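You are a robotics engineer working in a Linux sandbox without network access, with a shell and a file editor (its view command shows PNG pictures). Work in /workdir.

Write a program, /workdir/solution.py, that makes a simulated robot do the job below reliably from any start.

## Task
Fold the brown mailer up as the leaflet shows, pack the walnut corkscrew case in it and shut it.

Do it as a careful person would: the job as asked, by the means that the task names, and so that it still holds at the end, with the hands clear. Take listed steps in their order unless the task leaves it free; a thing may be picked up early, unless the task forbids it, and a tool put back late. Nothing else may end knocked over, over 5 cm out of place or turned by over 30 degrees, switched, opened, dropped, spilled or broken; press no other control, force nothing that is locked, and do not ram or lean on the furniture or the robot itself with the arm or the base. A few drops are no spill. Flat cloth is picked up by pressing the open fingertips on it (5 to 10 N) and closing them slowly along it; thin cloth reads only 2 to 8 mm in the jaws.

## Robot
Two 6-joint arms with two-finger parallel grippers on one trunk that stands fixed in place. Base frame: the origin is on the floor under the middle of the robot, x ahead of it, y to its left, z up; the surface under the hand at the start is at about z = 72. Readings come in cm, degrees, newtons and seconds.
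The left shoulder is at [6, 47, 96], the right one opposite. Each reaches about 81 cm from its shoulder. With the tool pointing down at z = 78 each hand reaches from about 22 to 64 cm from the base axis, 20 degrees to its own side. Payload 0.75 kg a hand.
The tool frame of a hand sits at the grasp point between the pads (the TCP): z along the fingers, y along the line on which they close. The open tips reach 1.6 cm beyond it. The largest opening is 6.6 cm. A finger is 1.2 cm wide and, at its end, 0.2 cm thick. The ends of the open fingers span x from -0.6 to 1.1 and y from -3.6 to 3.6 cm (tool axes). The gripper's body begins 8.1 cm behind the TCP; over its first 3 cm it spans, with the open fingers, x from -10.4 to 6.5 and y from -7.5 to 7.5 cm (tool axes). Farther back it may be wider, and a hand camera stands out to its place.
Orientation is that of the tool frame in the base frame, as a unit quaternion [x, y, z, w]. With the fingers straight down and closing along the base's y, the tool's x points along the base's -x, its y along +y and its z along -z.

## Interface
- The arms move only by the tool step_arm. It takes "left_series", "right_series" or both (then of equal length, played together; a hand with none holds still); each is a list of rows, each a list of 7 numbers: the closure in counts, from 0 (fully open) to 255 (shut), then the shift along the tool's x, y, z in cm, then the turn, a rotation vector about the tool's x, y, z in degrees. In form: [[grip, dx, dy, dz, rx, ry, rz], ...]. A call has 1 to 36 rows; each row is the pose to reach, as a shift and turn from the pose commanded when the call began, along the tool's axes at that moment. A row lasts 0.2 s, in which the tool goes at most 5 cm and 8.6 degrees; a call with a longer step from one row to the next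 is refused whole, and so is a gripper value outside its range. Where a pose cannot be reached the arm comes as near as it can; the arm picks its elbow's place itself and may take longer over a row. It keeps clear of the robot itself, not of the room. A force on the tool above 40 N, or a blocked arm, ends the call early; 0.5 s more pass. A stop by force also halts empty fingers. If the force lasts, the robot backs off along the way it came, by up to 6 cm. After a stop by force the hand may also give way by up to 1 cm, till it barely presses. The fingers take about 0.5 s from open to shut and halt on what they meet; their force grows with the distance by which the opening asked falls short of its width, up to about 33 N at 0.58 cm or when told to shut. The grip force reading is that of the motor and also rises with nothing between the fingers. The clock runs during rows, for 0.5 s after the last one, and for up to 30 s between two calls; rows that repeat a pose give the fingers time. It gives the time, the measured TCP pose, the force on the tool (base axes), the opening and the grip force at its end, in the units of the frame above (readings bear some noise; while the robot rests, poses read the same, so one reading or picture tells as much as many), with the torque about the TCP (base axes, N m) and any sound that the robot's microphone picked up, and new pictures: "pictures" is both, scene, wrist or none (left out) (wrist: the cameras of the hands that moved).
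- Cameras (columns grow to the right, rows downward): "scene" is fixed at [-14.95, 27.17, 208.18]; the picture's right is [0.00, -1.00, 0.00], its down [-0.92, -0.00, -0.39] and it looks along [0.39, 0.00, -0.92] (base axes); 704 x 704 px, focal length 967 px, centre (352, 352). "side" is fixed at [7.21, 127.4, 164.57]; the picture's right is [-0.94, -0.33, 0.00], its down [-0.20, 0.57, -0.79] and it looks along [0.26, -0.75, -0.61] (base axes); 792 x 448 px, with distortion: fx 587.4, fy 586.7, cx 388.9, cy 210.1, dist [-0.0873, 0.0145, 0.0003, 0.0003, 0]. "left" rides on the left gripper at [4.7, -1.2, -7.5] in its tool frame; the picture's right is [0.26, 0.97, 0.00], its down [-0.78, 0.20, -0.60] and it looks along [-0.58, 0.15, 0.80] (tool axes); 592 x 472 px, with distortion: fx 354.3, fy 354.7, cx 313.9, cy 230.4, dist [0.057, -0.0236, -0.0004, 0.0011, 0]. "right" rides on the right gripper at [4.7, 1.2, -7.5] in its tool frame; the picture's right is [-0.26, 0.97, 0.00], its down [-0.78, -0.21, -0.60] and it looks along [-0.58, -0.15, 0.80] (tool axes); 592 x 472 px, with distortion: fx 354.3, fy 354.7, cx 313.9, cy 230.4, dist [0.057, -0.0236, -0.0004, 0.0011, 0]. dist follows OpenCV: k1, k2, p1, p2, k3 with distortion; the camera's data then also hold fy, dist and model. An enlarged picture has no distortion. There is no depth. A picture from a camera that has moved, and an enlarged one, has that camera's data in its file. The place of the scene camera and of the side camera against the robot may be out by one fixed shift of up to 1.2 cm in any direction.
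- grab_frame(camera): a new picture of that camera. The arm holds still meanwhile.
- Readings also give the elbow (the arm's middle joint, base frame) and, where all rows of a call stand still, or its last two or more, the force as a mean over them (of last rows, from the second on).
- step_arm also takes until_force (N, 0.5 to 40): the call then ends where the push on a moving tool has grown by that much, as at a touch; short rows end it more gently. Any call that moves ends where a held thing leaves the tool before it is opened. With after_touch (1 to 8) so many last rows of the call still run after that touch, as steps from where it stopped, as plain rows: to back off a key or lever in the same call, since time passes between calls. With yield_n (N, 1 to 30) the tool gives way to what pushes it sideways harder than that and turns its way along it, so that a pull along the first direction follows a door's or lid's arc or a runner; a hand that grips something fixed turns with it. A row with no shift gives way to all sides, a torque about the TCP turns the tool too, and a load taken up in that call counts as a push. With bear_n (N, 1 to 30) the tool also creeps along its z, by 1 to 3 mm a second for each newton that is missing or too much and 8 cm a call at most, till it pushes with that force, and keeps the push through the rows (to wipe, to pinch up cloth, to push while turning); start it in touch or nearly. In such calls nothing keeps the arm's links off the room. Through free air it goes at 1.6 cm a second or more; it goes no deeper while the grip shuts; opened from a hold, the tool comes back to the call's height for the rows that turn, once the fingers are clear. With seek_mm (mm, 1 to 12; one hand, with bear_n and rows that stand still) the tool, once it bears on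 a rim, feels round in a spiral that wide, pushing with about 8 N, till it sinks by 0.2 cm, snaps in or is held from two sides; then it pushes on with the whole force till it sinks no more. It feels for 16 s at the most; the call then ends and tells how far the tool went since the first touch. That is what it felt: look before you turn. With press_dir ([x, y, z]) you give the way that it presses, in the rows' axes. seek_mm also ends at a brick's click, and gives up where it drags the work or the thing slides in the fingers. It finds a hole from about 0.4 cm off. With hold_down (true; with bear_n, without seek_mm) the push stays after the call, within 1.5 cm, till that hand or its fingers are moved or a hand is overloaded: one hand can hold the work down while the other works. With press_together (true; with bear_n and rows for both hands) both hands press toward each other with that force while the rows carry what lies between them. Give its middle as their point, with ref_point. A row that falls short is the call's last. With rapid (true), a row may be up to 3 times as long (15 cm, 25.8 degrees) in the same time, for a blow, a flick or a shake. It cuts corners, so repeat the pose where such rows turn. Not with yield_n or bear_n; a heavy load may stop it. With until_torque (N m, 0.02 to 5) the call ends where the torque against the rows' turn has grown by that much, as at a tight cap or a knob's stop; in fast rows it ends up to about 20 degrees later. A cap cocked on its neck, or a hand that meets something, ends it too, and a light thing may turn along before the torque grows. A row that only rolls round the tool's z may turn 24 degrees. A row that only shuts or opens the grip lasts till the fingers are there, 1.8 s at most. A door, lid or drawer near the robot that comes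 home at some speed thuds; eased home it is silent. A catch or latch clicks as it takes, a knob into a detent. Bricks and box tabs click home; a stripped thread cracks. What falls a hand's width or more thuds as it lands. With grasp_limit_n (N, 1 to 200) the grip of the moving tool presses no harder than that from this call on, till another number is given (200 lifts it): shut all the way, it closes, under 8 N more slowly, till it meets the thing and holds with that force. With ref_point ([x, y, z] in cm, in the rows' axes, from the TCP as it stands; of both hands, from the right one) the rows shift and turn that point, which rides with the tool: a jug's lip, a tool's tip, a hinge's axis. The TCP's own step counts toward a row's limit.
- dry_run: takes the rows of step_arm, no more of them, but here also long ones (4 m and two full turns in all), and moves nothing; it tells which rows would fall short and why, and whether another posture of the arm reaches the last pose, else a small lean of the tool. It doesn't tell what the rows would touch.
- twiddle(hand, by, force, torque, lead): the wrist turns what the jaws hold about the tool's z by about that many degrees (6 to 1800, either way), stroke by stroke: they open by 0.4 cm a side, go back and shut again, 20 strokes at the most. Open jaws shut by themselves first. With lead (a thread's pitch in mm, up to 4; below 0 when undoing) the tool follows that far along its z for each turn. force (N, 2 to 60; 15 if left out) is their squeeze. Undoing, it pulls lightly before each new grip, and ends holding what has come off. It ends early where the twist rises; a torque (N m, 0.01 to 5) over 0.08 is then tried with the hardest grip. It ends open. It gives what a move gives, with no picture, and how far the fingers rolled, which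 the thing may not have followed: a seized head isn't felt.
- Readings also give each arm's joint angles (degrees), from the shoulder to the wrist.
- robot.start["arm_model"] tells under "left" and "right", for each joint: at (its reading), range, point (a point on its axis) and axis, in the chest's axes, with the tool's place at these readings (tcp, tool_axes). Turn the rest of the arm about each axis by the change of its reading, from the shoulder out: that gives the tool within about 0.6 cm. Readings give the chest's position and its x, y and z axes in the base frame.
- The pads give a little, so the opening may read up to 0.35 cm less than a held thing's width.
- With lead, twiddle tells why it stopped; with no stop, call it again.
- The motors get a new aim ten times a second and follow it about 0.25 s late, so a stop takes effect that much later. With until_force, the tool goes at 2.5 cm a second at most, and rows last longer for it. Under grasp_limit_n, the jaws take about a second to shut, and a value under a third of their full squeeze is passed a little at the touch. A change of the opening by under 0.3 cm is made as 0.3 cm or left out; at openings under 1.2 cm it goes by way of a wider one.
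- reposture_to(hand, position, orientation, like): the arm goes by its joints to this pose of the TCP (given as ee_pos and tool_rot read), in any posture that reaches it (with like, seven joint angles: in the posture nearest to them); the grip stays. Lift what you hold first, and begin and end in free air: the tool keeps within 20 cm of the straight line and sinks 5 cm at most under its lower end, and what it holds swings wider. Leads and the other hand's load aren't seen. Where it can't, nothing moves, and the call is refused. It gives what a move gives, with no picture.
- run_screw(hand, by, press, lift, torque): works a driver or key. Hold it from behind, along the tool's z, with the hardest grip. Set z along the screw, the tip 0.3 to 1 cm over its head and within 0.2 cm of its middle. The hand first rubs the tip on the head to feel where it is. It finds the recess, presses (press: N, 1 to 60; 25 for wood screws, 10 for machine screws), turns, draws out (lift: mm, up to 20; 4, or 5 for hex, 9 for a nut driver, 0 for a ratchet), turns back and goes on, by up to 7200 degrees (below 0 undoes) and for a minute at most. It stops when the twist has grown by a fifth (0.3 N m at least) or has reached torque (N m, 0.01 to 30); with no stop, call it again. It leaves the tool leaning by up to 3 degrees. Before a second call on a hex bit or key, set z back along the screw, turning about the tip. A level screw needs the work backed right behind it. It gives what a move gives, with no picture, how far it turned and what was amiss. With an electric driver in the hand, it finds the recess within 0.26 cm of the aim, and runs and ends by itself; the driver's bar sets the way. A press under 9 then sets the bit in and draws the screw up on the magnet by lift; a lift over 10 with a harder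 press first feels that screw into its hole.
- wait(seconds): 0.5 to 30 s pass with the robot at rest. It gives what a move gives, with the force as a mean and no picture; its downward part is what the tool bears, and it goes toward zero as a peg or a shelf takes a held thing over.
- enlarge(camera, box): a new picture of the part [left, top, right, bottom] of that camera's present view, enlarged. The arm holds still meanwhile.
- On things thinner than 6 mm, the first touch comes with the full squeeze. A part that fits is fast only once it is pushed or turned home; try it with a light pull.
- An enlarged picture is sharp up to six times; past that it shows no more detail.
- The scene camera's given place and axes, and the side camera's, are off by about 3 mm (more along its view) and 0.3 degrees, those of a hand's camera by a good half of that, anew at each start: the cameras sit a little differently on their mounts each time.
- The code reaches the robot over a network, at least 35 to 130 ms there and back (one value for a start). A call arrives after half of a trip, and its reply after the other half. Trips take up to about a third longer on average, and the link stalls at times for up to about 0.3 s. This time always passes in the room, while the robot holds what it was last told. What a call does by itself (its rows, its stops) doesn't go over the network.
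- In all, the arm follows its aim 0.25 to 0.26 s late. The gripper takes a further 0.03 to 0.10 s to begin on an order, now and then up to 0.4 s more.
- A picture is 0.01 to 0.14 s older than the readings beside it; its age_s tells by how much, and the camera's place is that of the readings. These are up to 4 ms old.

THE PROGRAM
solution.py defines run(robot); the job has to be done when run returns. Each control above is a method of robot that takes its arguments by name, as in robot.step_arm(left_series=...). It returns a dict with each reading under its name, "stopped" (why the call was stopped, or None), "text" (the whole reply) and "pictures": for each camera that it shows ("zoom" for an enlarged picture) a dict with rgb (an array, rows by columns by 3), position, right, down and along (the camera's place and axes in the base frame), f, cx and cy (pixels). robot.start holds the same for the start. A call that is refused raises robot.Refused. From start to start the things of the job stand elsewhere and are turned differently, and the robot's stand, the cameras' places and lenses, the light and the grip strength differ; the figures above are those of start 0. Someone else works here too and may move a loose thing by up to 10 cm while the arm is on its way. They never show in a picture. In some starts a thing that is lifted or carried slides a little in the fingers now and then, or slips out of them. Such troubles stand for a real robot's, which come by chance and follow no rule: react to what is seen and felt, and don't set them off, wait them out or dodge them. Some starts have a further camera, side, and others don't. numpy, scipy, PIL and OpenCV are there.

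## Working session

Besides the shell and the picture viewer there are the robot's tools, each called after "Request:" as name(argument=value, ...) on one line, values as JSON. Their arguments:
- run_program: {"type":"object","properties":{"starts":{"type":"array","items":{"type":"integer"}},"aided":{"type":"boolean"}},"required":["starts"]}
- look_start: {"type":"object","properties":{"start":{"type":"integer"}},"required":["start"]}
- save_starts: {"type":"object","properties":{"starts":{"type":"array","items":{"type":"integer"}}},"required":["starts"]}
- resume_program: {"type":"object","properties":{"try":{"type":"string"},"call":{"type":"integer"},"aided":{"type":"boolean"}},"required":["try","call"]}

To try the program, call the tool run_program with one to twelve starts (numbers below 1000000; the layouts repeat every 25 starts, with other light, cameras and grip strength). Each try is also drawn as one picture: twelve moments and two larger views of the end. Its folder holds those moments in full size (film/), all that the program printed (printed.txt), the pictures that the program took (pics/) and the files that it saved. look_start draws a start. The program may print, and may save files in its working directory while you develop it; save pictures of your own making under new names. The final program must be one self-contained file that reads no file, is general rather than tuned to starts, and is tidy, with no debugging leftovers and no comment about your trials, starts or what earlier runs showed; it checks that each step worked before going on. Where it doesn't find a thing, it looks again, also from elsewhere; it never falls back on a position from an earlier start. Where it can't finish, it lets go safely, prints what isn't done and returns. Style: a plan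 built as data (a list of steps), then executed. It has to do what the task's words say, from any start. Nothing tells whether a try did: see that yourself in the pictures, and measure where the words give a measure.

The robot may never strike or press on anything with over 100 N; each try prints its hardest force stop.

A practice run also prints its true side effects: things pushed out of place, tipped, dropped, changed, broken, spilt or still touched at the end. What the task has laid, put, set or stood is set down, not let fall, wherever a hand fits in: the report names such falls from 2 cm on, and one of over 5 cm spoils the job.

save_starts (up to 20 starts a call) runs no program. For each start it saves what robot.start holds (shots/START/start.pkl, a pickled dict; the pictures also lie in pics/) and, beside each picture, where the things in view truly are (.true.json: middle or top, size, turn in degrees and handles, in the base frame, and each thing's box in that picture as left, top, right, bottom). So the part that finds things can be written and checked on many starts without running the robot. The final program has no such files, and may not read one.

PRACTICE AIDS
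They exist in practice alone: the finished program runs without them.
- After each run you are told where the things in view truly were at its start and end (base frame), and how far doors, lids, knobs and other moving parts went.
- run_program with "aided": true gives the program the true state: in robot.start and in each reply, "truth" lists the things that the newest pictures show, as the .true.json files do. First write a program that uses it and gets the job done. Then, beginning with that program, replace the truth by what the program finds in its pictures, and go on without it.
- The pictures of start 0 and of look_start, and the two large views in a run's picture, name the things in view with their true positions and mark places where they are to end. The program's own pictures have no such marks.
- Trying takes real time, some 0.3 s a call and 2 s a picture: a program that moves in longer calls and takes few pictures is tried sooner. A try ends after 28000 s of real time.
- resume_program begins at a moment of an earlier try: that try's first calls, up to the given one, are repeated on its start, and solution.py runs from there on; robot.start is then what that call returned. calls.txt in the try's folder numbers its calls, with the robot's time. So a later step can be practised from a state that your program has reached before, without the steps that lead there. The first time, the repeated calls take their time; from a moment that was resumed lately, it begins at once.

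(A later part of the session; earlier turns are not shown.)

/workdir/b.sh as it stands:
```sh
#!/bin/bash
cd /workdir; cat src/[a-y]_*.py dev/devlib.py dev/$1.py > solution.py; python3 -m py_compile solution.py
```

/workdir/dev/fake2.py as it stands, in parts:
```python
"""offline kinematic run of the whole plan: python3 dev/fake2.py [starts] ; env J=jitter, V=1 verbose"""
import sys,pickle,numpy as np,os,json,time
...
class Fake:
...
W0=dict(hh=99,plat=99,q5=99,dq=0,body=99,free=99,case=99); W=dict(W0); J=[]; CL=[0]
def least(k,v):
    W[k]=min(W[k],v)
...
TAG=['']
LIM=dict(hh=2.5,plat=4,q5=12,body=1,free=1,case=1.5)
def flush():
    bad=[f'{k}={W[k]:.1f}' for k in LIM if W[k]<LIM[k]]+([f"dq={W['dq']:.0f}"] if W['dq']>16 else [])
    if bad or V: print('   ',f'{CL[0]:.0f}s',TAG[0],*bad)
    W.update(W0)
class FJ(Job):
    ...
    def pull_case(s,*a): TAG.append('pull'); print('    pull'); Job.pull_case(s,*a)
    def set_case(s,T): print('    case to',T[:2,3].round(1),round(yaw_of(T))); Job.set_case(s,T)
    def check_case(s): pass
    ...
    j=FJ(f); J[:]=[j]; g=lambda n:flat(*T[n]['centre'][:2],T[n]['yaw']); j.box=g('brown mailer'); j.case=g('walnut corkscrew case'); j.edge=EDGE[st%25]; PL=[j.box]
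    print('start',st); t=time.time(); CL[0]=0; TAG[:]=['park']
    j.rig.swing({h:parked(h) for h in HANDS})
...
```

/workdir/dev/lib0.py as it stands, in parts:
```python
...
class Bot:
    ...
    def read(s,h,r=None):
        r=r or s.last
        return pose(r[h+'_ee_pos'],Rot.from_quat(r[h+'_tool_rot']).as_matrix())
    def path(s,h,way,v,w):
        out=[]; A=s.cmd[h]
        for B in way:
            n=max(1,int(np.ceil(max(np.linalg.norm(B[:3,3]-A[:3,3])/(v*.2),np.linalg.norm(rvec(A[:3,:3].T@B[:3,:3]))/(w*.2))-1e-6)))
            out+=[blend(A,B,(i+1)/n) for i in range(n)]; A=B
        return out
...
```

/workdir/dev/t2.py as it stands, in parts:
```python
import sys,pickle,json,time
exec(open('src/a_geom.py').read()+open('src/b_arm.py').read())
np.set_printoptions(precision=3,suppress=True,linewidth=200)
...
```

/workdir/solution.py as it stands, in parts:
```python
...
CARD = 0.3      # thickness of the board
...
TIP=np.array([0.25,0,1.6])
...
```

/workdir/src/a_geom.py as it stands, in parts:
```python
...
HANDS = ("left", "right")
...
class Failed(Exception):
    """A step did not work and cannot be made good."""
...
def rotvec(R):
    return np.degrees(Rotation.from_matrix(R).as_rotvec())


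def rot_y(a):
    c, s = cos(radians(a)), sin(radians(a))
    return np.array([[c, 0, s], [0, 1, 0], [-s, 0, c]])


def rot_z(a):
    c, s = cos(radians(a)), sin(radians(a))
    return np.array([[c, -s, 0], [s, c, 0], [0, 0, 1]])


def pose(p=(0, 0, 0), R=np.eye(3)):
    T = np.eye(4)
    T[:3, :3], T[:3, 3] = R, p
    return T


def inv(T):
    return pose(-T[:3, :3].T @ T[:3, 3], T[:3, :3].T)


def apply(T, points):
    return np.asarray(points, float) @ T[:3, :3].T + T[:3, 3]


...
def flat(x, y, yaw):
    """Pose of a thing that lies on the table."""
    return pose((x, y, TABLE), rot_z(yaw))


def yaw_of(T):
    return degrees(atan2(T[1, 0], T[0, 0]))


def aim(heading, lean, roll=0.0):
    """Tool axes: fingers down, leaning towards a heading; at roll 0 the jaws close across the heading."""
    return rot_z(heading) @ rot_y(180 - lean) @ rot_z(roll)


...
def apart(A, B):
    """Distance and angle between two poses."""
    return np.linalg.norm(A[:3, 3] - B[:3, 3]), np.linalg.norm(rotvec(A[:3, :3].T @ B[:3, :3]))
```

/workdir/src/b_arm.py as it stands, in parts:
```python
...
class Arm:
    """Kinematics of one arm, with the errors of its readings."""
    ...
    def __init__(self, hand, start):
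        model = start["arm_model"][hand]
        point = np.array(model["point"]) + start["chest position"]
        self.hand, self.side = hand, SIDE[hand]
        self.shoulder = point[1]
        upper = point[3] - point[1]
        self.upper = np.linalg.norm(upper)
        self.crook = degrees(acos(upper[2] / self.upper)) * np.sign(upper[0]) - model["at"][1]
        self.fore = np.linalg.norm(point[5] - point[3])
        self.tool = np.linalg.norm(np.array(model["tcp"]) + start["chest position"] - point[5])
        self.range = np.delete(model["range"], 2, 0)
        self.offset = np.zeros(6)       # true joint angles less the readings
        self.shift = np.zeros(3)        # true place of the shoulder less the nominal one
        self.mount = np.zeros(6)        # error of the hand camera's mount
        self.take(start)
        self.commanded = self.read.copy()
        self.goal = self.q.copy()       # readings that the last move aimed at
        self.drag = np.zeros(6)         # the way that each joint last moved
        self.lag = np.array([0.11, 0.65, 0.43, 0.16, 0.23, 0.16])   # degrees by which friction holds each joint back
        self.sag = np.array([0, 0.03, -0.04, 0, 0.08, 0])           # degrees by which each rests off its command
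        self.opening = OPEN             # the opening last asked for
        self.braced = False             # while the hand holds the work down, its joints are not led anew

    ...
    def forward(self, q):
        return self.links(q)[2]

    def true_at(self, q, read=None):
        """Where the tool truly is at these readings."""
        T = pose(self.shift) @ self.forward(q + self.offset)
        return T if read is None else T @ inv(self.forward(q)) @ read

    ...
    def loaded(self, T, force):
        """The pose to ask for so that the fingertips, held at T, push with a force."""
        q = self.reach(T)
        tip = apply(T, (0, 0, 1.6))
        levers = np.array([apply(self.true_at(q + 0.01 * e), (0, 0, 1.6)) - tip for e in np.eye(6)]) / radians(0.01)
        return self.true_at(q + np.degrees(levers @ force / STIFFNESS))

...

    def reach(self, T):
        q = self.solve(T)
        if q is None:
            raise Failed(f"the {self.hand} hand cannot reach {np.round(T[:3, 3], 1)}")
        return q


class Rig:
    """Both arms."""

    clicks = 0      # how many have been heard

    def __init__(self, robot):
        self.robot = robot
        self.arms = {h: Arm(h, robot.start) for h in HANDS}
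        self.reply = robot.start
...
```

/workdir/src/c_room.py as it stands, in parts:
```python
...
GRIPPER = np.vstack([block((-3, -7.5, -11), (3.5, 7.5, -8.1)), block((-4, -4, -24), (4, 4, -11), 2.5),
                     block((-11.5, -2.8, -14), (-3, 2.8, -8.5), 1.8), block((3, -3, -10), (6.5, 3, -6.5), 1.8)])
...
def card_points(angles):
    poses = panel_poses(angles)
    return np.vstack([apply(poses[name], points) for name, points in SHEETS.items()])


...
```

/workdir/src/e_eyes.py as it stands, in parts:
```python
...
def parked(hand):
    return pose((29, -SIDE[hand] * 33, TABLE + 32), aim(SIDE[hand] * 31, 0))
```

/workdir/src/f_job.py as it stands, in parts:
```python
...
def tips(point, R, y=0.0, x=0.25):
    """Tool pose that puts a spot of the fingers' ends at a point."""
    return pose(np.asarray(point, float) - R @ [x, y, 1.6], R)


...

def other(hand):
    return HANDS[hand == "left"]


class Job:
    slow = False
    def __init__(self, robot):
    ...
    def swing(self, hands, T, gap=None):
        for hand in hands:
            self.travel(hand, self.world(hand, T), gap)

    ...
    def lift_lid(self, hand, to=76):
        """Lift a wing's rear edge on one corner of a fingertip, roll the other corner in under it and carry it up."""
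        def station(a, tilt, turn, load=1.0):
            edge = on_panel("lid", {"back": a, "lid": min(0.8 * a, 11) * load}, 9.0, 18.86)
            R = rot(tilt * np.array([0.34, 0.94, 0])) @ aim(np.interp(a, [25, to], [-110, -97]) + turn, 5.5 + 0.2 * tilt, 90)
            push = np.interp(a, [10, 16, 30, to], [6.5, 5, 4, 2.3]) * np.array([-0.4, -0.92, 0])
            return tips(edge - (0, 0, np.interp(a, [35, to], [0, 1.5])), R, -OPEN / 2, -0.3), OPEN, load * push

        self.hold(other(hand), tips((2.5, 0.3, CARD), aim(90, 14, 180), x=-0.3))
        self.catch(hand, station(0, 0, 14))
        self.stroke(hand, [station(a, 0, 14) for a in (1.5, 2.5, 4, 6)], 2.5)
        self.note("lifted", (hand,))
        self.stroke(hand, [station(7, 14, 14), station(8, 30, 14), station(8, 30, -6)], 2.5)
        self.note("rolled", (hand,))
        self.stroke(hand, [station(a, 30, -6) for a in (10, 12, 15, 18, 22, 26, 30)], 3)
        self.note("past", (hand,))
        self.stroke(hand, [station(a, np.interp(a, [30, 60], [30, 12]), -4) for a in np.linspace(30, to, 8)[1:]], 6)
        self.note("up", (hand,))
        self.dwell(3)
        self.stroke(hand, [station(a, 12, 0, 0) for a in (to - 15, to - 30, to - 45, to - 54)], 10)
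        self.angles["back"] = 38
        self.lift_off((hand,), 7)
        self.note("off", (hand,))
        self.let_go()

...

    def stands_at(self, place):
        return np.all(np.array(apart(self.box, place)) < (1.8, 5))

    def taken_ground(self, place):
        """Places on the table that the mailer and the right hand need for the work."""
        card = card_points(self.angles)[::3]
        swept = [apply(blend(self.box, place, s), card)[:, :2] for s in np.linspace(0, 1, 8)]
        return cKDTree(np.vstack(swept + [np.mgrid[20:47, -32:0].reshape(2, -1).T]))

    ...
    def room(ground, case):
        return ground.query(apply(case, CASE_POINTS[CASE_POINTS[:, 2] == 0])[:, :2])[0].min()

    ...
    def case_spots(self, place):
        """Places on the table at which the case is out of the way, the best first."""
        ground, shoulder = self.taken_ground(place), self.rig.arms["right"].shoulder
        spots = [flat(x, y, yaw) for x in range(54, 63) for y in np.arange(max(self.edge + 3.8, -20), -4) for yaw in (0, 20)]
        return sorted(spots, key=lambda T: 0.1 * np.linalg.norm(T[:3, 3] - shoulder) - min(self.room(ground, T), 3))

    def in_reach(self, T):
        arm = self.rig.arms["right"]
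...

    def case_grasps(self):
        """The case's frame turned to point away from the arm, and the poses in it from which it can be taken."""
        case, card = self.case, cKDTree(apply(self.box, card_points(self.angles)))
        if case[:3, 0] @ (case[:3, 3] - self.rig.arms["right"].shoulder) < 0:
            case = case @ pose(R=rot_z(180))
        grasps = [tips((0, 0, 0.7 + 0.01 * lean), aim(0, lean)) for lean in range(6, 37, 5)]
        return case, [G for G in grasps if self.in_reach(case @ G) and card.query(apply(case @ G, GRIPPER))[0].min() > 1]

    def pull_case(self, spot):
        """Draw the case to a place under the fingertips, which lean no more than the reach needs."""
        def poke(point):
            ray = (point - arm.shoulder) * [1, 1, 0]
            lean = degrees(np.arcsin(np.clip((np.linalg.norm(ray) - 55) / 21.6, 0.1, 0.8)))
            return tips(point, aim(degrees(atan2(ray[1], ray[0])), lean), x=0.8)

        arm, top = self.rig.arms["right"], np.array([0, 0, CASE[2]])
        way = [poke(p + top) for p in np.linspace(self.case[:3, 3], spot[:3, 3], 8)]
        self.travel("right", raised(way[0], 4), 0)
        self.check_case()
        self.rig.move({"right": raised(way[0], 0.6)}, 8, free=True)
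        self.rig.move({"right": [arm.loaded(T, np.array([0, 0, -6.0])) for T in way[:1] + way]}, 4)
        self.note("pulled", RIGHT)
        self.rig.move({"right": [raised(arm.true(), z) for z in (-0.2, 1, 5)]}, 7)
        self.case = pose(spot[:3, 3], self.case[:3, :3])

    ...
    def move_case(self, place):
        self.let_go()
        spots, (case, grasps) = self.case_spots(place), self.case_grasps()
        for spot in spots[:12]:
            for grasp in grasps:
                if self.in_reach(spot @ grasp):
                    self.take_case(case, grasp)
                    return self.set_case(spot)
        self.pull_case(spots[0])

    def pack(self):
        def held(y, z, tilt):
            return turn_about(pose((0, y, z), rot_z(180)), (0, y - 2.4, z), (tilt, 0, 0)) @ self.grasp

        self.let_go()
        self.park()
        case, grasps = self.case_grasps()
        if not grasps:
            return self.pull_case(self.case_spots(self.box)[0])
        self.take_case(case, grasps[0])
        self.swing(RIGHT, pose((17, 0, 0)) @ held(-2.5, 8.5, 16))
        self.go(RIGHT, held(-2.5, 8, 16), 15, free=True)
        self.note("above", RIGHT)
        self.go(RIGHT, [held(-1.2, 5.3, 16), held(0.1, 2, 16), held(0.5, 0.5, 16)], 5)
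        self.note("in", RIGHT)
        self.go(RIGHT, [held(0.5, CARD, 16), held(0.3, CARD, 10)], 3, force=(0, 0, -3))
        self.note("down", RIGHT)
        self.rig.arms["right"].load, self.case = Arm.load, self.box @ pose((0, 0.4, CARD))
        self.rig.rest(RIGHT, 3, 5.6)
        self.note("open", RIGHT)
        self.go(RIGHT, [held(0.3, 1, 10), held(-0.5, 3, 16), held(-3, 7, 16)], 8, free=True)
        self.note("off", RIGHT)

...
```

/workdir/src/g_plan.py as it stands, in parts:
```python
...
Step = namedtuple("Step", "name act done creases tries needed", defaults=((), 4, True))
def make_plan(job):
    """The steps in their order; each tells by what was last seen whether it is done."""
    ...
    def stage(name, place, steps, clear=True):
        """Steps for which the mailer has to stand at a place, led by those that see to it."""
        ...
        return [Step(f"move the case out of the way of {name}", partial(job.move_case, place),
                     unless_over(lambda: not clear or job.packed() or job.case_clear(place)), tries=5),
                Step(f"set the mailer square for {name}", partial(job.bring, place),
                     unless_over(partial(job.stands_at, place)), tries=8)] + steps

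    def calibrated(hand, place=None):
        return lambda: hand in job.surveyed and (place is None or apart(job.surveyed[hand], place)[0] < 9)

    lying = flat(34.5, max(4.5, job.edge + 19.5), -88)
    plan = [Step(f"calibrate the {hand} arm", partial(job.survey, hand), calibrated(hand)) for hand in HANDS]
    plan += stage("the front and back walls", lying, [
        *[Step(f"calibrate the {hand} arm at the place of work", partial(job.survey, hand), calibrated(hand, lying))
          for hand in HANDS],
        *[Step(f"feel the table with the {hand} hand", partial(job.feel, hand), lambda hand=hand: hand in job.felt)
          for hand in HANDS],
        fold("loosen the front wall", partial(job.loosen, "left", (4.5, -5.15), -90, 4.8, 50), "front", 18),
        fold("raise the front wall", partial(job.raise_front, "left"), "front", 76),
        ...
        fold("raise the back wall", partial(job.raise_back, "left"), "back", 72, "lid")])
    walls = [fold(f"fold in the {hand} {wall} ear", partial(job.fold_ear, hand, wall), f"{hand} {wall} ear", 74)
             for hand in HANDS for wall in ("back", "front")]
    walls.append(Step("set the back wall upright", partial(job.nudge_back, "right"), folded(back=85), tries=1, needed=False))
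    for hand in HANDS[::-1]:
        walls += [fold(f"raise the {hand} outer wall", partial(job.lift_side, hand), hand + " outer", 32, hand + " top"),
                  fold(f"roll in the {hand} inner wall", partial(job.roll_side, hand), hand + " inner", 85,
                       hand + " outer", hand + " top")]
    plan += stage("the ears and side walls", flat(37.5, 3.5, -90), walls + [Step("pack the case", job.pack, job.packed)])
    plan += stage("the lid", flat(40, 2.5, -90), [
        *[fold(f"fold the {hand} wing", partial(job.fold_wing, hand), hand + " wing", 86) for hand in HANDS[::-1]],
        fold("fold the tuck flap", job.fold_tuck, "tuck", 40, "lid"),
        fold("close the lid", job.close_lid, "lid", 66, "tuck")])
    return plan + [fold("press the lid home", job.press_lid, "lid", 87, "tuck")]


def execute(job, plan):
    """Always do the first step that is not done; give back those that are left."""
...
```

```bash
cd /workdir && cat > dev/ed.py <<'E'
import re
class Src:
    def __init__(s,p): s.p=p; s.t=open(p).read()
    def put(s,name,text,indent='    '):
        m=re.search(r'\n'+indent+r'(@staticmethod\n'+indent+r')?def '+name+r'\(.*?(?=\n\n'+indent+r'(@staticmethod|def )|\n\n\n|\n*\Z)',s.t,re.S); assert m,name
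        s.t=s.t[:m.start()]+('\n'+text.strip('\n') if text else '')+s.t[m.end():]
        s.t=s.t.replace('\n\n\n    def','\n\n    def'); return s
    def rep(s,a,b,n=1):
        assert a in s.t,a; s.t=s.t.replace(a,b) if n==0 else s.t.replace(a,b,n); return s
    def save(s): open(s.p,'w').write(s.t)
E
python3 - <<'E'
import sys; sys.path.insert(0,'dev')
from ed import Src
s=Src('src/f_job.py')
s.rep('''        return cKDTree(np.vstack(swept + [np.mgrid[20:47, -32:0].reshape(2, -1).T]))''','''        return cKDTree(np.vstack(swept + [np.mgrid[20:x, -32:y].reshape(2, -1).T for x, y in ((47, 0), (52, -12))]))''')
s.put('case_grasps','''
    def case_grasps(self, case):
        """The case's frame turned to point away from the arm, and the poses in it from which it can be taken."""
        if case[:3, 0] @ (case[:3, 3] - self.rig.arms["right"].shoulder) < 0:
            case = case @ pose(R=rot_z(180))
        grasps = [G for G in CASE_GRASPS if self.in_reach(case @ G)]
        card = cKDTree(apply(self.box, card_points(self.angles))) if grasps else None
        return case, [G for G in grasps if card.query(apply(case @ G, GRIPPER))[0].min() > 1]
''')
s.rep('''def other(hand):
    return HANDS[hand == "left"]
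''','''def other(hand):
    return HANDS[hand == "left"]


CASE_GRASPS = [tips((0, 0, 0.7 + 0.01 * lean), aim(0, lean)) for lean in range(6, 37, 5)]
''')
s.rep('self.case_grasps()','self.case_grasps(self.case)',0)
s.rep('''    def pull_case(self, spot):
        """Draw the case to a place under the fingertips, which lean no more than the reach needs."""''','''    def pull_case(self):
        """Draw the case under the fingertips to the nearest place at which it can be taken."""''')
s.rep('''        way = [poke(p + top)''','''        ground = cKDTree(apply(self.box, card_points(self.angles))[:, :2])
        shifts = sorted(((x, y, 0) for x in range(-14, 9) for y in range(-16, 5) if hypot(x, y) > 2), key=np.linalg.norm)
        spots = (pose(shift) @ self.case for shift in shifts if self.case[1, 3] + shift[1] > self.edge + 4.5)
        spot = next((T for T in spots if self.room(ground, T) > 1.5 and len(self.case_grasps(T)[1]) > 3), None)
        if spot is None:
            raise Failed("there is no place at which the case can be taken")
        way = [poke(p + top)''')
s.rep('''self.case = pose(spot[:3, 3], self.case[:3, :3])''','self.case = spot')
s.rep('self.pull_case(spots[0])','self.pull_case()').rep('self.pull_case(self.case_spots(self.box)[0])','self.pull_case()')
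s.rep('for x in range(54, 63)','for x in range(54, 64)')
s.save()
s=Src('dev/fake2.py'); s.rep("LIM=dict(hh=2.5,plat=4,","LIM=dict(hh=2.5,plat=3.5,").rep("    if bad or V:","    if 'wing' in TAG[0]: bad=[b for b in bad if b[:2]!='hh']\n    if 'pack' in TAG[0]: bad=[b for b in bad if b[:4]!='free']\n    if bad or V:").save()
E
cat > f.sh <<'E'
#!/bin/bash
cd /workdir; ./b.sh none; a=("$@"); n=$(( (${#a[@]}+1)/2 )); python3 dev/fake2.py ${a[@]:0:$n} > /tmp/f1.txt 2>&1 & python3 dev/fake2.py ${a[@]:$n} > /tmp/f2.txt 2>&1; wait
cat /tmp/f1.txt /tmp/f2.txt | grep -v "^ *\^\|^ *~\|left \[\]\|Traceback" | cut -c1-150 | tr '\n' '|' | sed 's/|start/\nstart/g; s/  */ /g'; echo
E
chmod +x f.sh; ./f.sh $(seq 0 24)
```

```text
start 0| case to [ 61. -14.] 0
start 1| case to [ 61. -19.] 0
start 2
start 3| case to [ 61. -20.] 0
start 4| case to [ 61. -20.] 0
start 5| case to [ 61. -19.2] 0
start 6| pull| case to [60. -9.2] 20
start 7| case to [ 61. -14.4] 0
start 8| case to [ 61. -20.] 0
start 9| case to [ 61. -18.] 0
start 10
start 11| case to [ 61. -15.2] 0
start 12| case to [ 61. -20.] 0
start 13| pull| case to [ 61. -19.7] 0
start 14| case to [ 61. -20.] 0
start 15| pull| case to [59. -7.4] 20
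start 16| case to [ 61. -19.] 0
start 17| pull| case to [60. -9.7] 20
start 18| case to [ 61. -20.] 0
start 19| pull| case to [56. -7.4] 0| pull| case to [56. -7.4] 0| pull| case to [56. -7.4] 0| pull| case to [56. -7.4] 0| left ['pack the case', 'set the mailer square for the lid'] 576s cpu 6
start 20| case to [ 61. -18.2] 0
start 21| case to [ 61. -18.7] 0
start 22| case to [ 61. -20.] 0
start 23| pull| case to [ 61. -20.] 0
start 24| case to [ 61. -19.2] 0|
```

```bash
cd /workdir && python3 - <<'E'
import sys; sys.path.insert(0,'dev')
from ed import Src
s=Src('src/g_plan.py')
s.rep('''walls + [Step("pack the case", job.pack, job.packed)])''','''walls)
    plan += stage("packing", flat(37.5, 3.5, -90), [Step("pack the case", job.pack, job.packed, tries=6)], clear=False)''').save()
s=Src('src/f_job.py'); s.rep("0.1 * np.linalg.norm(T[:3, 3] - shoulder) - min","0.1 * (np.linalg.norm(T[:3, 3] - shoulder) + T[1, 3]) - min").save()
s=Src('dev/fake2.py'); s.rep("    print('start',st)","""    if st>=25:
        for _ in range(99):
            c=pose(np.r_[rng.uniform(-7,7,2),0])@g('walnut corkscrew case')@pose(R=rot_z(rng.uniform(0,180)))
            if c[1,3]>j.edge+4 and j.room(cKDTree(apply(j.box,card_points({}))[:,:2]),c)>1: j.case=c; break
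    print('start',st,j.case[:2,3].round(),round(yaw_of(j.case)),j.edge)""").rep("print('    case to',T[:2,3].round(1),round(yaw_of(T))); ","").save()
E
J=1 ./f.sh $(seq 25 64)
```

```text
 File "/workdir/solution.py", line 926, in loosen| self.go(hands, [pinned(a, gap) for a in np.linspace(-low, tilt, 7)[1:]], 6, force=press)| File "/workdir/solution.py", line 787, in go| return self.rig.move(ways, speed, gaps, **options)| File "/workdir/solution.py", line 292, in move| paths[hand].append(self.arms[hand].reach(blend(way[k - 1], way[k], i / n)))| File "/workdir/solution.py", line 194, in reach| raise Failed(f"the {self.hand} hand cannot reach {np.round(T[:3, 3], 1)}")|solution.Failed: the left hand cannot reach [32.3 10.6 72. ]| File "/workdir/solution.py", line 926, in loosen| self.go(hands, [pinned(a, gap) for a in np.linspace(-low, tilt, 7)[1:]], 6, force=press)| File "/workdir/solution.py", line 784, in go| ways = {h: [self.rig.arms[h].loaded(self.world(h, T), self.box[:3, :3] @ (F * [SIDE[h], 1, 1]))| File "/workdir/solution.py", line 158, in loaded| q = self.reach(T)| File "/workdir/solution.py", line 194, in reach| raise Failed(f"the {self.hand} hand cannot reach {np.round(T[:3, 3], 1)}")|solution.Failed: the left hand cannot reach [31. 8.4 73.5]| File "/workdir/solution.py", line 1300, in fold_wing| self.let_go()| File "/workdir/solution.py", line 884, in let_go| self.rig.move({hand: [T, T, T, raised(T, 6)]}, 9, [0, gap, gap, gap], free=True)| File "/workdir/solution.py", line 292, in move| paths[hand].append(self.arms[hand].reach(blend(way[k - 1], way[k], i / n)))| File "/workdir/solution.py", line 194, in reach| raise Failed(f"the {self.hand} hand cannot reach {np.round(T[:3, 3], 1)}")|solution.Failed: the right hand cannot reach [47. -2.1 95.7]| File "/workdir/solution.py",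 line 1479, in execute| step.act()| File "/workdir/solution.py", line 1250, in move_case| self.pull_case()| File "/workdir/dev/fake2.py", line 45, in pull_case| def pull_case(s,*a): TAG.append('pull'); print(' pull'); Job.pull_case(s,*a)| File "/workdir/solution.py", line 1206, in pull_case| raise Failed("there is no place at which the case can be taken")|solution.Failed: there is no place at which the case can be taken| File "/workdir/solution.py", line 926, in loosen| self.go(hands, [pinned(a, gap) for a in np.linspace(-low, tilt, 7)[1:]], 6, force=press)| File "/workdir/solution.py", line 784, in go| ways = {h: [self.rig.arms[h].loaded(self.world(h, T), self.box[:3, :3] @ (F * [SIDE[h], 1, 1]))| File "/workdir/solution.py", line 158, in loaded| q = self.reach(T)| File "/workdir/solution.py", line 194, in reach| raise Failed(f"the {self.hand} hand cannot reach {np.round(T[:3, 3], 1)}")|solution.Failed: the left hand cannot reach [30.3 7.5 73.5]| File "/workdir/solution.py", line 926, in loosen| self.go(hands, [pinned(a, gap) for a in np.linspace(-low, tilt, 7)[1:]], 6, force=press)| File "/workdir/solution.py", line 784, in go| ways = {h: [self.rig.arms[h].loaded(self.world(h, T), self.box[:3, :3] @ (F * [SIDE[h], 1, 1]))| File "/workdir/solution.py", line 158, in loaded| q = self.reach(T)| File "/workdir/solution.py", line 194, in reach| raise Failed(f"the {self.hand} hand cannot reach {np.round(T[:3, 3], 1)}")|solution.Failed: the left hand cannot reach [30.2 7.7 73.5]| File "/workdir/solution.py", line 926, in loosen| self.go(hands, [pinned(a, gap) for a in np.linspace(-low, tilt, 7)[1:]], 6, force=press)| File "/workdir/solution.py", line 784, in go| ways = {h: [self.rig.arms[h].loaded(self.world(h, T), self.box[:3, :3] @ (F * [SIDE[h], 1, 1]))| File "/workdir/solution.py",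 line 158, in loaded| q = self.reach(T)| File "/workdir/solution.py", line 194, in reach| raise Failed(f"the {self.hand} hand cannot reach {np.round(T[:3, 3], 1)}")|solution.Failed: the left hand cannot reach [31. 8.2 73.5]| File "/workdir/solution.py", line 1300, in fold_wing| self.let_go()| File "/workdir/solution.py", line 884, in let_go| self.rig.move({hand: [T, T, T, raised(T, 6)]}, 9, [0, gap, gap, gap], free=True)| File "/workdir/solution.py", line 292, in move| paths[hand].append(self.arms[hand].reach(blend(way[k - 1], way[k], i / n)))| File "/workdir/solution.py", line 194, in reach| raise Failed(f"the {self.hand} hand cannot reach {np.round(T[:3, 3], 1)}")|solution.Failed: the right hand cannot reach [46.7 -1.1 94.2]| File "/workdir/solution.py", line 1001, in raise_back| self.go((hand,), T, 10, free=True)| File "/workdir/solution.py", line 784, in go| ways = {h: [self.rig.arms[h].loaded(self.world(h, T), self.box[:3, :3] @ (F * [SIDE[h], 1, 1]))| File "/workdir/solution.py", line 158, in loaded| q = self.reach(T)| File "/workdir/solution.py", line 194, in reach| raise Failed(f"the {self.hand} hand cannot reach {np.round(T[:3, 3], 1)}")|solution.Failed: the left hand cannot reach [56.4 8. 83. ]| File "/workdir/solution.py", line 926, in loosen| self.go(hands, [pinned(a, gap) for a in np.linspace(-low, tilt, 7)[1:]], 6, force=press)| File "/workdir/solution.py", line 784, in go| ways = {h: [self.rig.arms[h].loaded(self.world(h, T), self.box[:3, :3] @ (F * [SIDE[h], 1, 1]))| File "/workdir/solution.py", line 158, in loaded| q = self.reach(T)| File "/workdir/solution.py", line 194, in reach| raise Failed(f"the {self.hand} hand cannot reach {np.round(T[:3, 3], 1)}")|solution.Failed: the left hand cannot reach [32. 8.3 73.5]
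start 25 [60. -3.] 62 -17.75| pull
start 26 [ 45. -19.] 167 -22.75|loosen the front wall: the left hand cannot reach [32.3 10.6 72. ]| FAILED ['loosen the front wall']
start 27 [ 61. -13.] 79 -23.25|loosen the front wall: the left hand cannot reach [31. 8.4 73.5]| FAILED ['loosen the front wall']
start 28 [56. -9.] -34 -28.75| pull| 153s raise the front wall plat=1.7|fold the left wing: the right hand cannot reach [47. -2.1 95.7]| FAILED ['fold the left wing']
start 29 [ 43. -21.] 56 -28.0| 2s park hh=0.2| 141s raise the front wall plat=3.2
start 30 [ 39. -12.] 55 -23.0| 137s loosen the front wall plat=2.6
start 31 [62. -6.] -30 -13.0| pull|move the case out of the way of the front and back walls: there is no place at which the case can be taken| FAILED ['move the case out of the way of the front and back walls', 'pull']
start 32 [50. -8.] 15 -18.25|loosen the front wall: the left hand cannot reach [30.3 7.5 73.5]| FAILED ['loosen the front wall']
start 33 [ 39. -17.] 139 -29.0|loosen the front wall: the left hand cannot reach [30.2 7.7 73.5]| FAILED ['loosen the front wall']
start 34 [37. -8.] 15 -21.75|loosen the front wall: the left hand cannot reach [31. 8.2 73.5]| FAILED ['loosen the front wall']
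start 35 [ 59. -14.] 8 -33.5| 122s loosen the front wall plat=2.8
start 36 [51. -9.] 40 -19.0| 170s raise the front wall plat=3.4
start 37 [47. -7.] -175 -28.0
start 38 [ 55. -15.] -126 -23.5
start 39 [ 53. -17.] 115 -28.5| 111s loosen the front wall plat=2.7| 144s raise the front wall plat=3.2|fold the left wing: the right hand cannot reach [46.7 -1.1 94.2]| FAILED ['fold the left wing']
start 40 [56. 3.] 99 -12.25| 2s park hh=0.2| pull
start 41 [57. -1.] -162 -22.75| pull| 529s set the mailer square for the lid free=0.2| 564s fold the left wing free=0.2
start 42 [54. 1.] -28 -13.5| pull
start 43 [ 57. -22.] -173 -28.0| 140s raise the front wall plat=2.9|raise the back wall: the left hand cannot reach [56.4 8. 83. ]| FAILED ['raise the back wall']
start 44 [ 54. -14.] -77 -18.25|loosen the front wall: the left hand cannot reach [32. 8.3 73.5]| FAILED ['loosen the front wall']| File "/workdir/solution.py", line 926, in loosen| self.go(hands, [pinned(a, gap) for a in np.linspace(-low, tilt, 7)[1:]], 6, force=press)| File "/workdir/solution.py", line 787, in go| return self.rig.move(ways, speed, gaps, **options)| File "/workdir/solution.py", line 292, in move| paths[hand].append(self.arms[hand].reach(blend(way[k - 1], way[k], i / n)))| File "/workdir/solution.py", line 194, in reach| raise Failed(f"the {self.hand} hand cannot reach {np.round(T[:3, 3], 1)}")|solution.Failed: the left hand cannot reach [30.4 9.2 72. ]| File "/workdir/solution.py", line 907, in catch| self.go((hand,), raised(outside, 0.5), 9, free=True)| File "/workdir/solution.py", line 784, in go| ways = {h: [self.rig.arms[h].loaded(self.world(h, T), self.box[:3, :3] @ (F * [SIDE[h], 1, 1]))| File "/workdir/solution.py", line 158, in loaded| q = self.reach(T)| File "/workdir/solution.py", line 194, in reach|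 raise Failed(f"the {self.hand} hand cannot reach {np.round(T[:3, 3], 1)}")|solution.Failed: the left hand cannot reach [52.2 12.4 74.4]| File "/workdir/solution.py", line 1300, in fold_wing| self.let_go()| File "/workdir/solution.py", line 884, in let_go| self.rig.move({hand: [T, T, T, raised(T, 6)]}, 9, [0, gap, gap, gap], free=True)| File "/workdir/solution.py", line 292, in move| paths[hand].append(self.arms[hand].reach(blend(way[k - 1], way[k], i / n)))| File "/workdir/solution.py", line 194, in reach| raise Failed(f"the {self.hand} hand cannot reach {np.round(T[:3, 3], 1)}")|solution.Failed: the right hand cannot reach [45.5 -0.6 95.7]| File "/workdir/solution.py", line 926, in loosen| self.go(hands, [pinned(a, gap) for a in np.linspace(-low, tilt, 7)[1:]], 6, force=press)| File "/workdir/solution.py", line 787, in go| return self.rig.move(ways, speed, gaps, **options)| File "/workdir/solution.py", line 292, in move| paths[hand].append(self.arms[hand].reach(blend(way[k - 1], way[k], i / n)))| File "/workdir/solution.py", line 194, in reach| raise Failed(f"the {self.hand} hand cannot reach {np.round(T[:3, 3], 1)}")|solution.Failed: the left hand cannot reach [31.2 8.7 71.9]| File "/workdir/solution.py", line 926, in loosen| self.go(hands, [pinned(a, gap) for a in np.linspace(-low, tilt, 7)[1:]], 6, force=press)| File "/workdir/solution.py", line 787, in go| return self.rig.move(ways, speed, gaps, **options)| File "/workdir/solution.py", line 292, in move| paths[hand].append(self.arms[hand].reach(blend(way[k - 1], way[k], i / n)))| File "/workdir/solution.py", line 194, in reach| raise Failed(f"the {self.hand} hand cannot reach {np.round(T[:3, 3], 1)}")|solution.Failed: the left hand cannot reach [31.5 9.9 72. ]| File "/workdir/solution.py", line 926, in loosen| self.go(hands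, [pinned(a, gap) for a in np.linspace(-low, tilt, 7)[1:]], 6, force=press)| File "/workdir/solution.py", line 784, in go| ways = {h: [self.rig.arms[h].loaded(self.world(h, T), self.box[:3, :3] @ (F * [SIDE[h], 1, 1]))| File "/workdir/solution.py", line 158, in loaded| q = self.reach(T)| File "/workdir/solution.py", line 194, in reach| raise Failed(f"the {self.hand} hand cannot reach {np.round(T[:3, 3], 1)}")|solution.Failed: the left hand cannot reach [31.1 8.7 73.5]
start 45 [ 50. -10.] 34 -22.0| 107s loosen the front wall plat=3.1
start 46 [ 52. -16.] -70 -22.5| 110s loosen the front wall plat=2.5
start 47 [ 47. -11.] 107 -26.5| 172s raise the front wall plat=1.6
start 48 [ 58. -11.] -133 -28.25|loosen the front wall: the left hand cannot reach [30.4 9.2 72. ]| FAILED ['loosen the front wall']
start 49 [61. -3.] 21 -23.0| pull
start 50 [ 60. -10.] 156 -17.75| pull| 154s raise the front wall plat=2.5|lift the lid: the left hand cannot reach [52.2 12.4 74.4]| FAILED ['lift the lid']
start 51 [ 51. -18.] -159 -22.75| 411s raise the left outer wall dq=17|fold the left wing: the right hand cannot reach [45.5 -0.6 95.7]| FAILED ['fold the left wing']
start 52 [ 60. -10.] 151 -23.25| 2s park hh=0.1| 93s loosen the front wall plat=3.0| pull
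start 53 [ 57. -20.] -52 -28.75|loosen the front wall: the left hand cannot reach [31.2 8.7 71.9]| FAILED ['loosen the front wall']
start 54 [ 48. -22.] 134 -28.0| 142s raise the front wall plat=3.4
start 55 [47. -6.] 77 -23.0| 171s raise the front wall plat=2.7
start 56 [60. -7.] 26 -13.0| 154s raise the front wall plat=3.4
start 57 [ 46. -11.] 17 -18.25|loosen the front wall: the left hand cannot reach [31.5 9.9 72. ]| FAILED ['loosen the front wall']
start 58 [ 36. -13.] 1 -29.0| 140s raise the front wall plat=2.5| 544s set the mailer square for the lid free=0.2| 569s fold the tuck flap free=0.2
start 59 [45. -9.] -8 -21.75
start 60 [ 59. -20.] -150 -33.5
start 61 [54. -4.] 0 -19.0
start 62 [ 40. -12.] -166 -28.0|loosen the front wall: the left hand cannot reach [31.1 8.7 73.5]| FAILED ['loosen the front wall']
start 63 [ 56. -15.] 135 -23.5| pull| 528s set the mailer square for the lid free=0.2| 563s fold the left wing free=0.2
start 64 [ 59. -17.] 103 -28.5| pull|
```

```bash
cd /workdir && cat > dev/feas.py <<'E'
"""feasible places of the steps: python3 dev/feas.py 'name part' ..."""
import sys; names=sys.argv[1:]; sys.argv=sys.argv[:1]
exec(open('/workdir/dev/fake2.py').read())
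import copy
f=Fake(); f.start=pickle.load(open('/workdir/shots/2/start.pkl','rb'))
j=FJ(f); J[:]=[j]; j.box=flat(34.5,4.5,-88); j.case=flat(60,-19,0); j.edge=-25; PL=[j.box]; j.rig.swing({h:parked(h) for h in HANDS})
states={}
def begin(s,name):
    TAG[:]=[name]; states[name]=(copy.deepcopy((j.box,j.angles,j.holder,j.case)),{h:copy.deepcopy(a.__dict__) for h,a in j.rig.arms.items()})
FJ.begin=begin; plan=make_plan(j); execute(j,plan)
S.find_route=lambda arm,goal,*a:[goal]
Job.obstacles=lambda s,h:None
def play(rig,paths,gaps=None,free=False,**o):
    for h,p in paths.items():
        a=rig.arms[h]
        for i,q in enumerate(p):
            if not SW[0]:
                W['dq']=max(W['dq'],np.abs(q-a.goal).max()); least('q5',q[4])
                if i%3==0 or i==len(p)-1:
                    P=apply(a.forward(q),GRIPPER); least('plat',np.hypot(np.maximum(P[:,0]-14,0),np.maximum(P[:,2]-87,0)).min())
            a.goal=a.q=q
        a.read=a.forward(q); g=gaps.get(h) if isinstance(gaps,dict) else gaps
        if g is not None: a.gap=a.opening=float(np.ravel(g)[-1])
        if a.gap==0 and apart(a.read,j.case)[0]<3: a.gap=4.65
    SW[0]=0; return True
SW=[0]; sp=S.Rig.swing_path
def swing_path(r,h,c): SW[0]=1; return c
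S.Rig.swing_path=swing_path; S.Rig.play=play
for step in plan:
    if step.name not in states or not any(n in step.name for n in names): continue
    (box,ang,holder,case),arms=states[step.name]; x0,y0=box[:2,3]; yaw0=round(yaw_of(box))
    print(step.name,f'x {x0}+(3..-3) rows; y {y0}+(6..-3) cols; yaw',*[yaw0+d for d in(-10,-5,0,5,10)])
    for dx in (3,1.5,0,-1.5,-3):
        row=''
        for dyaw in (-10,-5,0,5,10):
            for dy in (6,4.5,3,1.5,0,-1.5,-3):
                j.box=flat(x0+dx,y0+dy,yaw0+dyaw); j.angles=dict(ang); j.holder=None; j.case=case; W.update(W0)
                for h,a in j.rig.arms.items(): a.__dict__.update(copy.deepcopy(arms[h])); a.braced=False; a.range=a.range+[3,-3]
                try: step.act(); c='p' if W['plat']<3.3 else 'q' if W['q5']<10 or W['dq']>18 else '#'
                except Failed as e: c='l' if 'left' in str(e) else 'r'
                row+=c
            row+='  '
        print('   ',row)
E
./b.sh none; (python3 dev/feas.py loosen "front wall" "the lid" "raise the back" feel "left back" "left front" > /tmp/f1.txt 2>&1 &) ; python3 dev/feas.py "right back" "right front" upright "outer" "inner" pack wing tuck > /tmp/f2.txt 2>&1; sleep 15; cat /tmp/f1.txt /tmp/f2.txt | sed 's/+(3..-3) rows; y/,/; s/+(6..-3) cols//' | grep -v "^$" | awk '/mailer square/{skip=6} skip>0{skip--;next} 1' | cut -c1-100
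```

```text
feel the table with the left hand x 34.5, 4.5; yaw -98 -93 -88 -83 -78
    #######  #######  #######  #######  #######  
    #######  #######  #######  #######  #######  
    #######  #######  #######  #######  #######  
    #######  #######  #######  #######  #######  
    #######  #######  #######  #######  #######  
feel the table with the right hand x 34.5, 4.5; yaw -98 -93 -88 -83 -78
    #######  #######  #######  r######  r######  
    #######  #######  #######  #######  #######  
    #######  #######  #######  #######  #######  
    #######  #######  #######  #######  #######  
    #######  #######  #######  #######  #######  
loosen the front wall x 34.5, 4.5; yaw -98 -93 -88 -83 -78
    lllllll  #llllll  ##lllll  ###llll  ####lll  
    #llllll  ##lllll  ###llll  ####lll  #####ll  
    ##lllll  ###llll  ####lll  #####ll  ######l  
    ###llll  pppplll  pppppll  ppppppl  pppllll  
    pppplll  pppppll  ppppppl  ppppppp  lllllll  
raise the front wall x 34.5, 4.5; yaw -98 -93 -88 -83 -78
    r######  rr#####  rrr####  rrrr###  rrrr#ll  
    #######  r######  rr#####  rrr####  rrrllll  
    #######  #######  r######  rrppppp  rrrllll  
    #######  ppppppp  ppppppp  rppppll  rrlllll  
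    ppppppp  ppppppp  ppppppp  pllllll  rllllll  
lift the lid x 34.5, 4.5; yaw -98 -93 -88 -83 -78
    rrrrlll  rrrllll  rrrllll  rrr##ll  rrr####  
    rrrllll  rrrllll  rrr#lll  rrr###l  rr#####  
    rrrllll  rr##lll  rr####l  rr#####  rr#####  
    rrpplll  rrpppll  rr#####  rr#####  r######  
    rrpppll  rrppppp  rpppppp  rpppppp  rpppppp  
raise the back wall x 34.5, 4.5; yaw -98 -93 -88 -83 -78
    lllllll  lllllll  #llllll  ######l  #######  
    lllllll  lllllll  ####lll  #######  #######  
    lllllll  ##lllll  ######l  #######  #######  
    #llllll  #####ll  #######  #######  #######  
    ###llll  #######  #######  #######  #######  
fold in the left back ear x 37.5, 3.5; yaw -100 -95 -90 -85 -80
    ######l  #######  #######  #######  #######  
    #######  #######  #######  #######  #######  
    #######  #######  #######  #######  ######l  
    #######  #######  #######  #######  #####ll  
    #######  #######  #######  #######  ###llll  
fold in the left front ear x 37.5, 3.5; yaw -100 -95 -90 -85 -80
    #######  #######  #######  #######  #######  
    #######  #######  #######  #######  #######  
    #######  #######  #######  #######  #######  
    #######  #######  #######  #######  ppppppp  
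    #######  #######  #######  ppppppp  ppppppp  
close the lid x 40.0, 2.5; yaw -100 -95 -90 -85 -80
    rrr####  rrrr###  rrrrr##  rrrrrr#  rrrrrrr  
    rrr####  rrr####  rrrr###  rrrrr##  rrrrrrq  
    rr#####  rr#####  rrr####  rrrr###  rrrrr#q  
    r######  rr#####  rr#####  rrr####  rrrr###  
    ppppppp  r######  r######  rr#####  rrr####  
press the lid home x 40.0, 2.5; yaw -100 -95 -90 -85 -80
    rr#####  rr#####  r######  r######  r######  
    r######  r######  r######  r######  r######  
    #######  #######  #######  #######  #######  
    #######  #######  #######  #######  #######  
    #######  #######  #######  #######  #######  
fold in the right back ear x 37.5, 3.5; yaw -100 -95 -90 -85 -80
    rrrr###  #######  #######  rrrr###  rrrrrrr  
    rrrrrr#  #######  #######  rr#####  rrrrrr#  
    rrrrrrr  #######  #######  #######  rrrr###  
    rrrrrrr  rr#####  #######  #######  rr#####  
    rrrrrrr  rrrr###  #######  #######  #######  
fold in the right front ear x 37.5, 3.5; yaw -100 -95 -90 -85 -80
    #######  #######  #######  #######  #######  
    #######  #######  #######  #######  #######  
    #######  #######  #######  #######  #######  
    ppppppp  #######  #######  #######  #######  
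    ppppppp  ppppppp  #######  #######  #######  
set the back wall upright x 37.5, 3.5; yaw -100 -95 -90 -85 -80
    #######  #######  #######  #######  rrr####  
    #######  #######  #######  #######  r######  
    #######  #######  #######  #######  #######  
    #######  #######  #######  #######  #######  
    #######  #######  #######  #######  #######  
raise the right outer wall x 37.5, 3.5; yaw -100 -95 -90 -85 -80
    qqq####  #######  #######  #######  #######  
    qqqq###  #######  #######  #######  #######  
    qqqq###  #######  #######  #######  #######  
    qqqqq##  #######  #######  #######  #######  
    qqqqq##  qq#####  #######  #######  #######  
roll in the right inner wall x 37.5, 3.5; yaw -100 -95 -90 -85 -80
    r######  r######  r######  r######  r######  
    r######  #######  #######  #######  #######  
    #######  #######  #######  #######  #######  
    ppppppp  #######  #######  #######  #######  
    ppppppp  ppppppp  #######  #######  #######  
raise the left outer wall x 37.5, 3.5; yaw -100 -95 -90 -85 -80
    ####qqq  #######  #######  #######  #######  
    ##qqqqq  #######  #######  #######  #######  
    #qqqqqq  #######  #######  #######  #######  
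    #qqqqqq  ##qqqqq  #######  #######  llll###  
    qqqqqqq  #qqqqqq  #######  #######  lllllll  
roll in the left inner wall x 37.5, 3.5; yaw -100 -95 -90 -85 -80
    llll###  lq#####  qq#####  #######  #######  
    lllq###  lqq####  qq#####  #######  #######  
    lllq###  lqq####  qq#####  #######  #######  
    lllqq##  qqqq###  qq#####  q######  ppppppp  
    llqqq##  qqqq###  qq#####  ppppppp  ppppppp  
pack the case x 37.5, 3.5; yaw -100 -95 -90 -85 -80
    rr#####  rr#####  rr#####  rr#####  rr#####  
    r######  r######  r######  r######  r######  
    r######  #######  #######  #######  #######  
    #######  #######  #######  #######  #######  
    #######  #######  #######  #######  #######  
fold the right wing x 40.0, 2.5; yaw -100 -95 -90 -85 -80
    #####ll  ######l  r######  rrrr###  rrrrrrr  
    ######l  #######  #######  rr#####  rrrrr##  
    #######  #######  #######  #######  rrr####  
    #######  #######  #######  #######  rr#####  
    #######  #######  #######  #######  #######  
fold the left wing x 40.0, 2.5; yaw -100 -95 -90 -85 -80
    rrrr#ll  rrrr###  rrrrr##  rrrrrr#  rrrrrrr  
    rrr####  rrr####  rrrr###  rrrrr##  rrrrrr#  
    rr#####  rrr####  rrr####  rrrr###  rrrrr##  
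    r######  rr#####  rr#####  rrr####  rrrr###  
    #######  r######  rr#####  rr#####  rrr####  
fold the tuck flap x 40.0, 2.5; yaw -100 -95 -90 -85 -80
    #######  #######  #######  #######  #######  
    #######  #######  #######  #######  #######  
    #######  #######  #######  #######  #######  
    r######  #######  #######  #######  #######  
    rr#####  #######  #######  #######  #######  
```

```bash
cd /workdir && python3 - <<'E'
import sys; sys.path.insert(0,'dev')
from ed import Src
s=Src('src/b_arm.py')
s.rep('''        self.range = np.delete(model["range"], 2, 0)
''','''        self.range = np.delete(model["range"], 2, 0) + [2.0, -2.0]
''')
s.put('solve','''
    def joints(self, T):
        """Readings at which the tool is truly at T or stretched towards it, whatever the joints' ranges."""
        w = T[:3, 3] - self.tool * T[:3, 2] - self.shoulder - self.shift
        d = np.clip(np.linalg.norm(w), 12, self.upper + self.fore - 0.1)
        heading, drop = degrees(atan2(w[1], w[0])), degrees(atan2(hypot(w[0], w[1]), w[2]))
        lift = drop - degrees(acos((self.upper ** 2 + d * d - self.fore ** 2) / (2 * self.upper * d))) - self.crook
        fore = drop + degrees(acos((self.fore ** 2 + d * d - self.upper ** 2) / (2 * self.fore * d)))
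        M = (rot_z(heading) @ rot_y(fore)).T @ T[:3, :3]
        return np.array([self.side * heading, lift, fore - lift, self.side * degrees(atan2(M[1, 2], M[0, 2])),
                         degrees(acos(np.clip(M[2, 2], -1, 1))), self.side * degrees(atan2(M[2, 1], -M[2, 0]))]) - self.offset

    def bounds(self):
        """The joints' ranges, short of a straight elbow."""
        low, high = self.range.T.copy()
        low[2] = self.crook + 19 - self.offset[2]
        return low, high

    def solve(self, T):
        """Readings at which the tool is truly at T, or None where it is out of reach."""
        q, (low, high) = self.joints(T), self.bounds()
        return q if np.all(q > low) and np.all(q < high) else None
''')
s.put('reach','''
    def reach(self, T):
        """Readings for a pose; at the end of the arm's range the hand leans a little about its fingertips."""
        def miss(q):
            E = inv(T) @ self.true_at(q)
            return np.r_[100 * (apply(E, TIP) - TIP), rotvec(E[:3, :3])]

        q = self.solve(T)
        if q is None:
            fit = least_squares(miss, np.clip(self.joints(T), *self.bounds()), bounds=self.bounds(), max_nfev=30)
            q, self.leant = fit.x, np.linalg.norm(fit.fun)
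            if self.leant > 12:
                raise Failed(f"the {self.hand} hand cannot reach {np.round(T[:3, 3], 1)}")
        return q
''')
s.rep("tip = apply(T, (0, 0, 1.6))","tip = apply(T, TIP)").rep("e), (0, 0, 1.6))","e), TIP)")
s.save()
s=Src('src/a_geom.py'); s.rep("CASE = ","TIP = np.array([0.25, 0, 1.6])      # the middle of the fingers' ends, in the tool's frame\nCASE = ").save()
s=Src('src/g_plan.py'); s.rep("flat(34.5, max(4.5, job.edge + 19.5), -88)","flat(35.2, max(5.5, job.edge + 19.5), -86)").rep("flat(37.5, 3.5, -90)","flat(38, 2.5, -89)",0).rep("flat(40, 2.5, -90)","flat(40, 1.5, -91)").save()
s=Src('src/f_job.py'); s.rep("tips((2.5, 0.3, CARD), aim(90, 14, 180), x=-0.3)","tips((2.5, 0.3, CARD), aim(105, 16, 180), x=-0.3)")
s.put('stands_at','''
    def stands_at(self, place):
        return np.all(np.abs(place - self.box)[:2, 3] < (1.3, 2.2)) and apart(self.box, place)[1] < 5
''').save()
s=Src('dev/feas.py'); s.rep("else '#'","else '#' if LE[0]==0 else str(min(9,int(LE[0])))").rep("j.case=case; W.update(W0)","j.case=case; W.update(W0); LE[0]=0")
s.rep("SW=[0];","""LE=[0]; rc=Arm.reach
def reach(a,T):
    a.leant=0; q=rc(a,T); LE[0]=max(LE[0],a.leant); return q
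Arm.reach=reach
SW=[0];""").rep("(3,1.5,0,-1.5,-3)","(1.5,0,-1.5)").rep("(-10,-5,0,5,10)","(-6,0,6)",0).rep("(6,4.5,3,1.5,0,-1.5,-3)","(4.4,2.2,0,-2.2)").rep("print('   ',row)","out.append(row)").rep("    print(step.name,f'x {x0}+(3..-3) rows; y {y0}+(6..-3) cols; yaw',*[yaw0+d for d in(-6,0,6)])","    out=[]")
s.t+="    print('| '.join(out),step.name,x0,y0,yaw0)\n"; s.rep("if step.name not in states or","if step.name not in states or 'square' in step.name or").save()
E
python3 - <<'E'
import pickle,sys; sys.path.insert(0,'/workdir')
import subprocess; subprocess.run(['/workdir/b.sh','none'])
from solution import *
a=Arm('left',pickle.load(open('/workdir/shots/2/start.pkl','rb'))); print(a.range.T,a.crook,a.upper,a.fore); e=radians(19); print(a.upper+a.fore-np.sqrt(a.upper**2+a.fore**2+2*a.upper*a.fore*cos(e)))
E
(python3 dev/feas.py "front wall" "the lid" "raise the back" "left back" "left front" > /tmp/f1.txt 2>&1 &) ; python3 dev/feas.py "right back" "right front" upright "outer" "inner" pack wing tuck > /tmp/f2.txt 2>&1; sleep 25; cat /tmp/f1.txt /tmp/f2.txt | cut -c1-120
```

```text
[[-173. -102.    4. -173. -103. -173.]
 [ 173.   68.  176.  173.  124.  173.]] 11.221759684717235 30.5825276914777 30.001214975397247
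0.8307925592258059
#158  #025  ##03  | #026  ##03  ###0  | pppp  pppp  pppp   loosen the front wall 34.5 4.5 -88
####  1###  2###  | ####  ####  pppp  | ####  pppp  pppp   raise the front wall 34.5 4.5 -88
1148  0#02  ####  | ##14  ###0  ####  | pppp  pppp  ####   lift the lid 34.5 4.5 -88
3589  ##03  ####  | #247  ####  ####  | ##13  ####  ####   raise the back wall 34.5 4.5 -88
####  ####  ####  | ####  ####  ####  | ####  ####  ####   fold in the left back ear 38.0 2.5 -89
####  ####  ####  | ####  ####  ####  | ####  ####  ####   fold in the left front ear 38.0 2.5 -89
2###  40##  72##  | ####  1###  40##  | ####  ####  1###   close the lid 40.0 1.5 -91
####  ####  ####  | ####  ####  ####  | ####  ####  ####   press the lid home 40.0 1.5 -91
####  ####  20##  | ####  ####  ####  | ####  ####  ####   fold in the right back ear 38.0 2.5 -89
####  ####  ####  | ####  ####  ####  | ####  ####  ####   fold in the right front ear 38.0 2.5 -89
####  ####  ####  | ####  ####  ####  | ####  ####  ####   set the back wall upright 38.0 2.5 -89
####  ####  ####  | ####  ####  ####  | ####  ####  ####   raise the right outer wall 38.0 2.5 -89
####  ####  ####  | ####  ####  ####  | ####  ####  ####   roll in the right inner wall 38.0 2.5 -89
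####  ####  ####  | ####  ####  ####  | #qq#  ####  ####   raise the left outer wall 38.0 2.5 -89
q###  ####  ####  | q###  ####  ####  | q###  ####  ####   roll in the left inner wall 38.0 2.5 -89
####  ####  ####  | ####  ####  ####  | ####  ####  ####   pack the case 38.0 2.5 -89
####  ####  ####  | ####  ####  ####  | ####  ####  ####   fold the right wing 40.0 1.5 -91
2###  51##  840#  | ####  2###  51##  | ####  0###  3###   fold the left wing 40.0 1.5 -91
####  ####  ####  | ####  ####  ####  | ####  ####  ####   fold the tuck flap 40.0 1.5 -91
```

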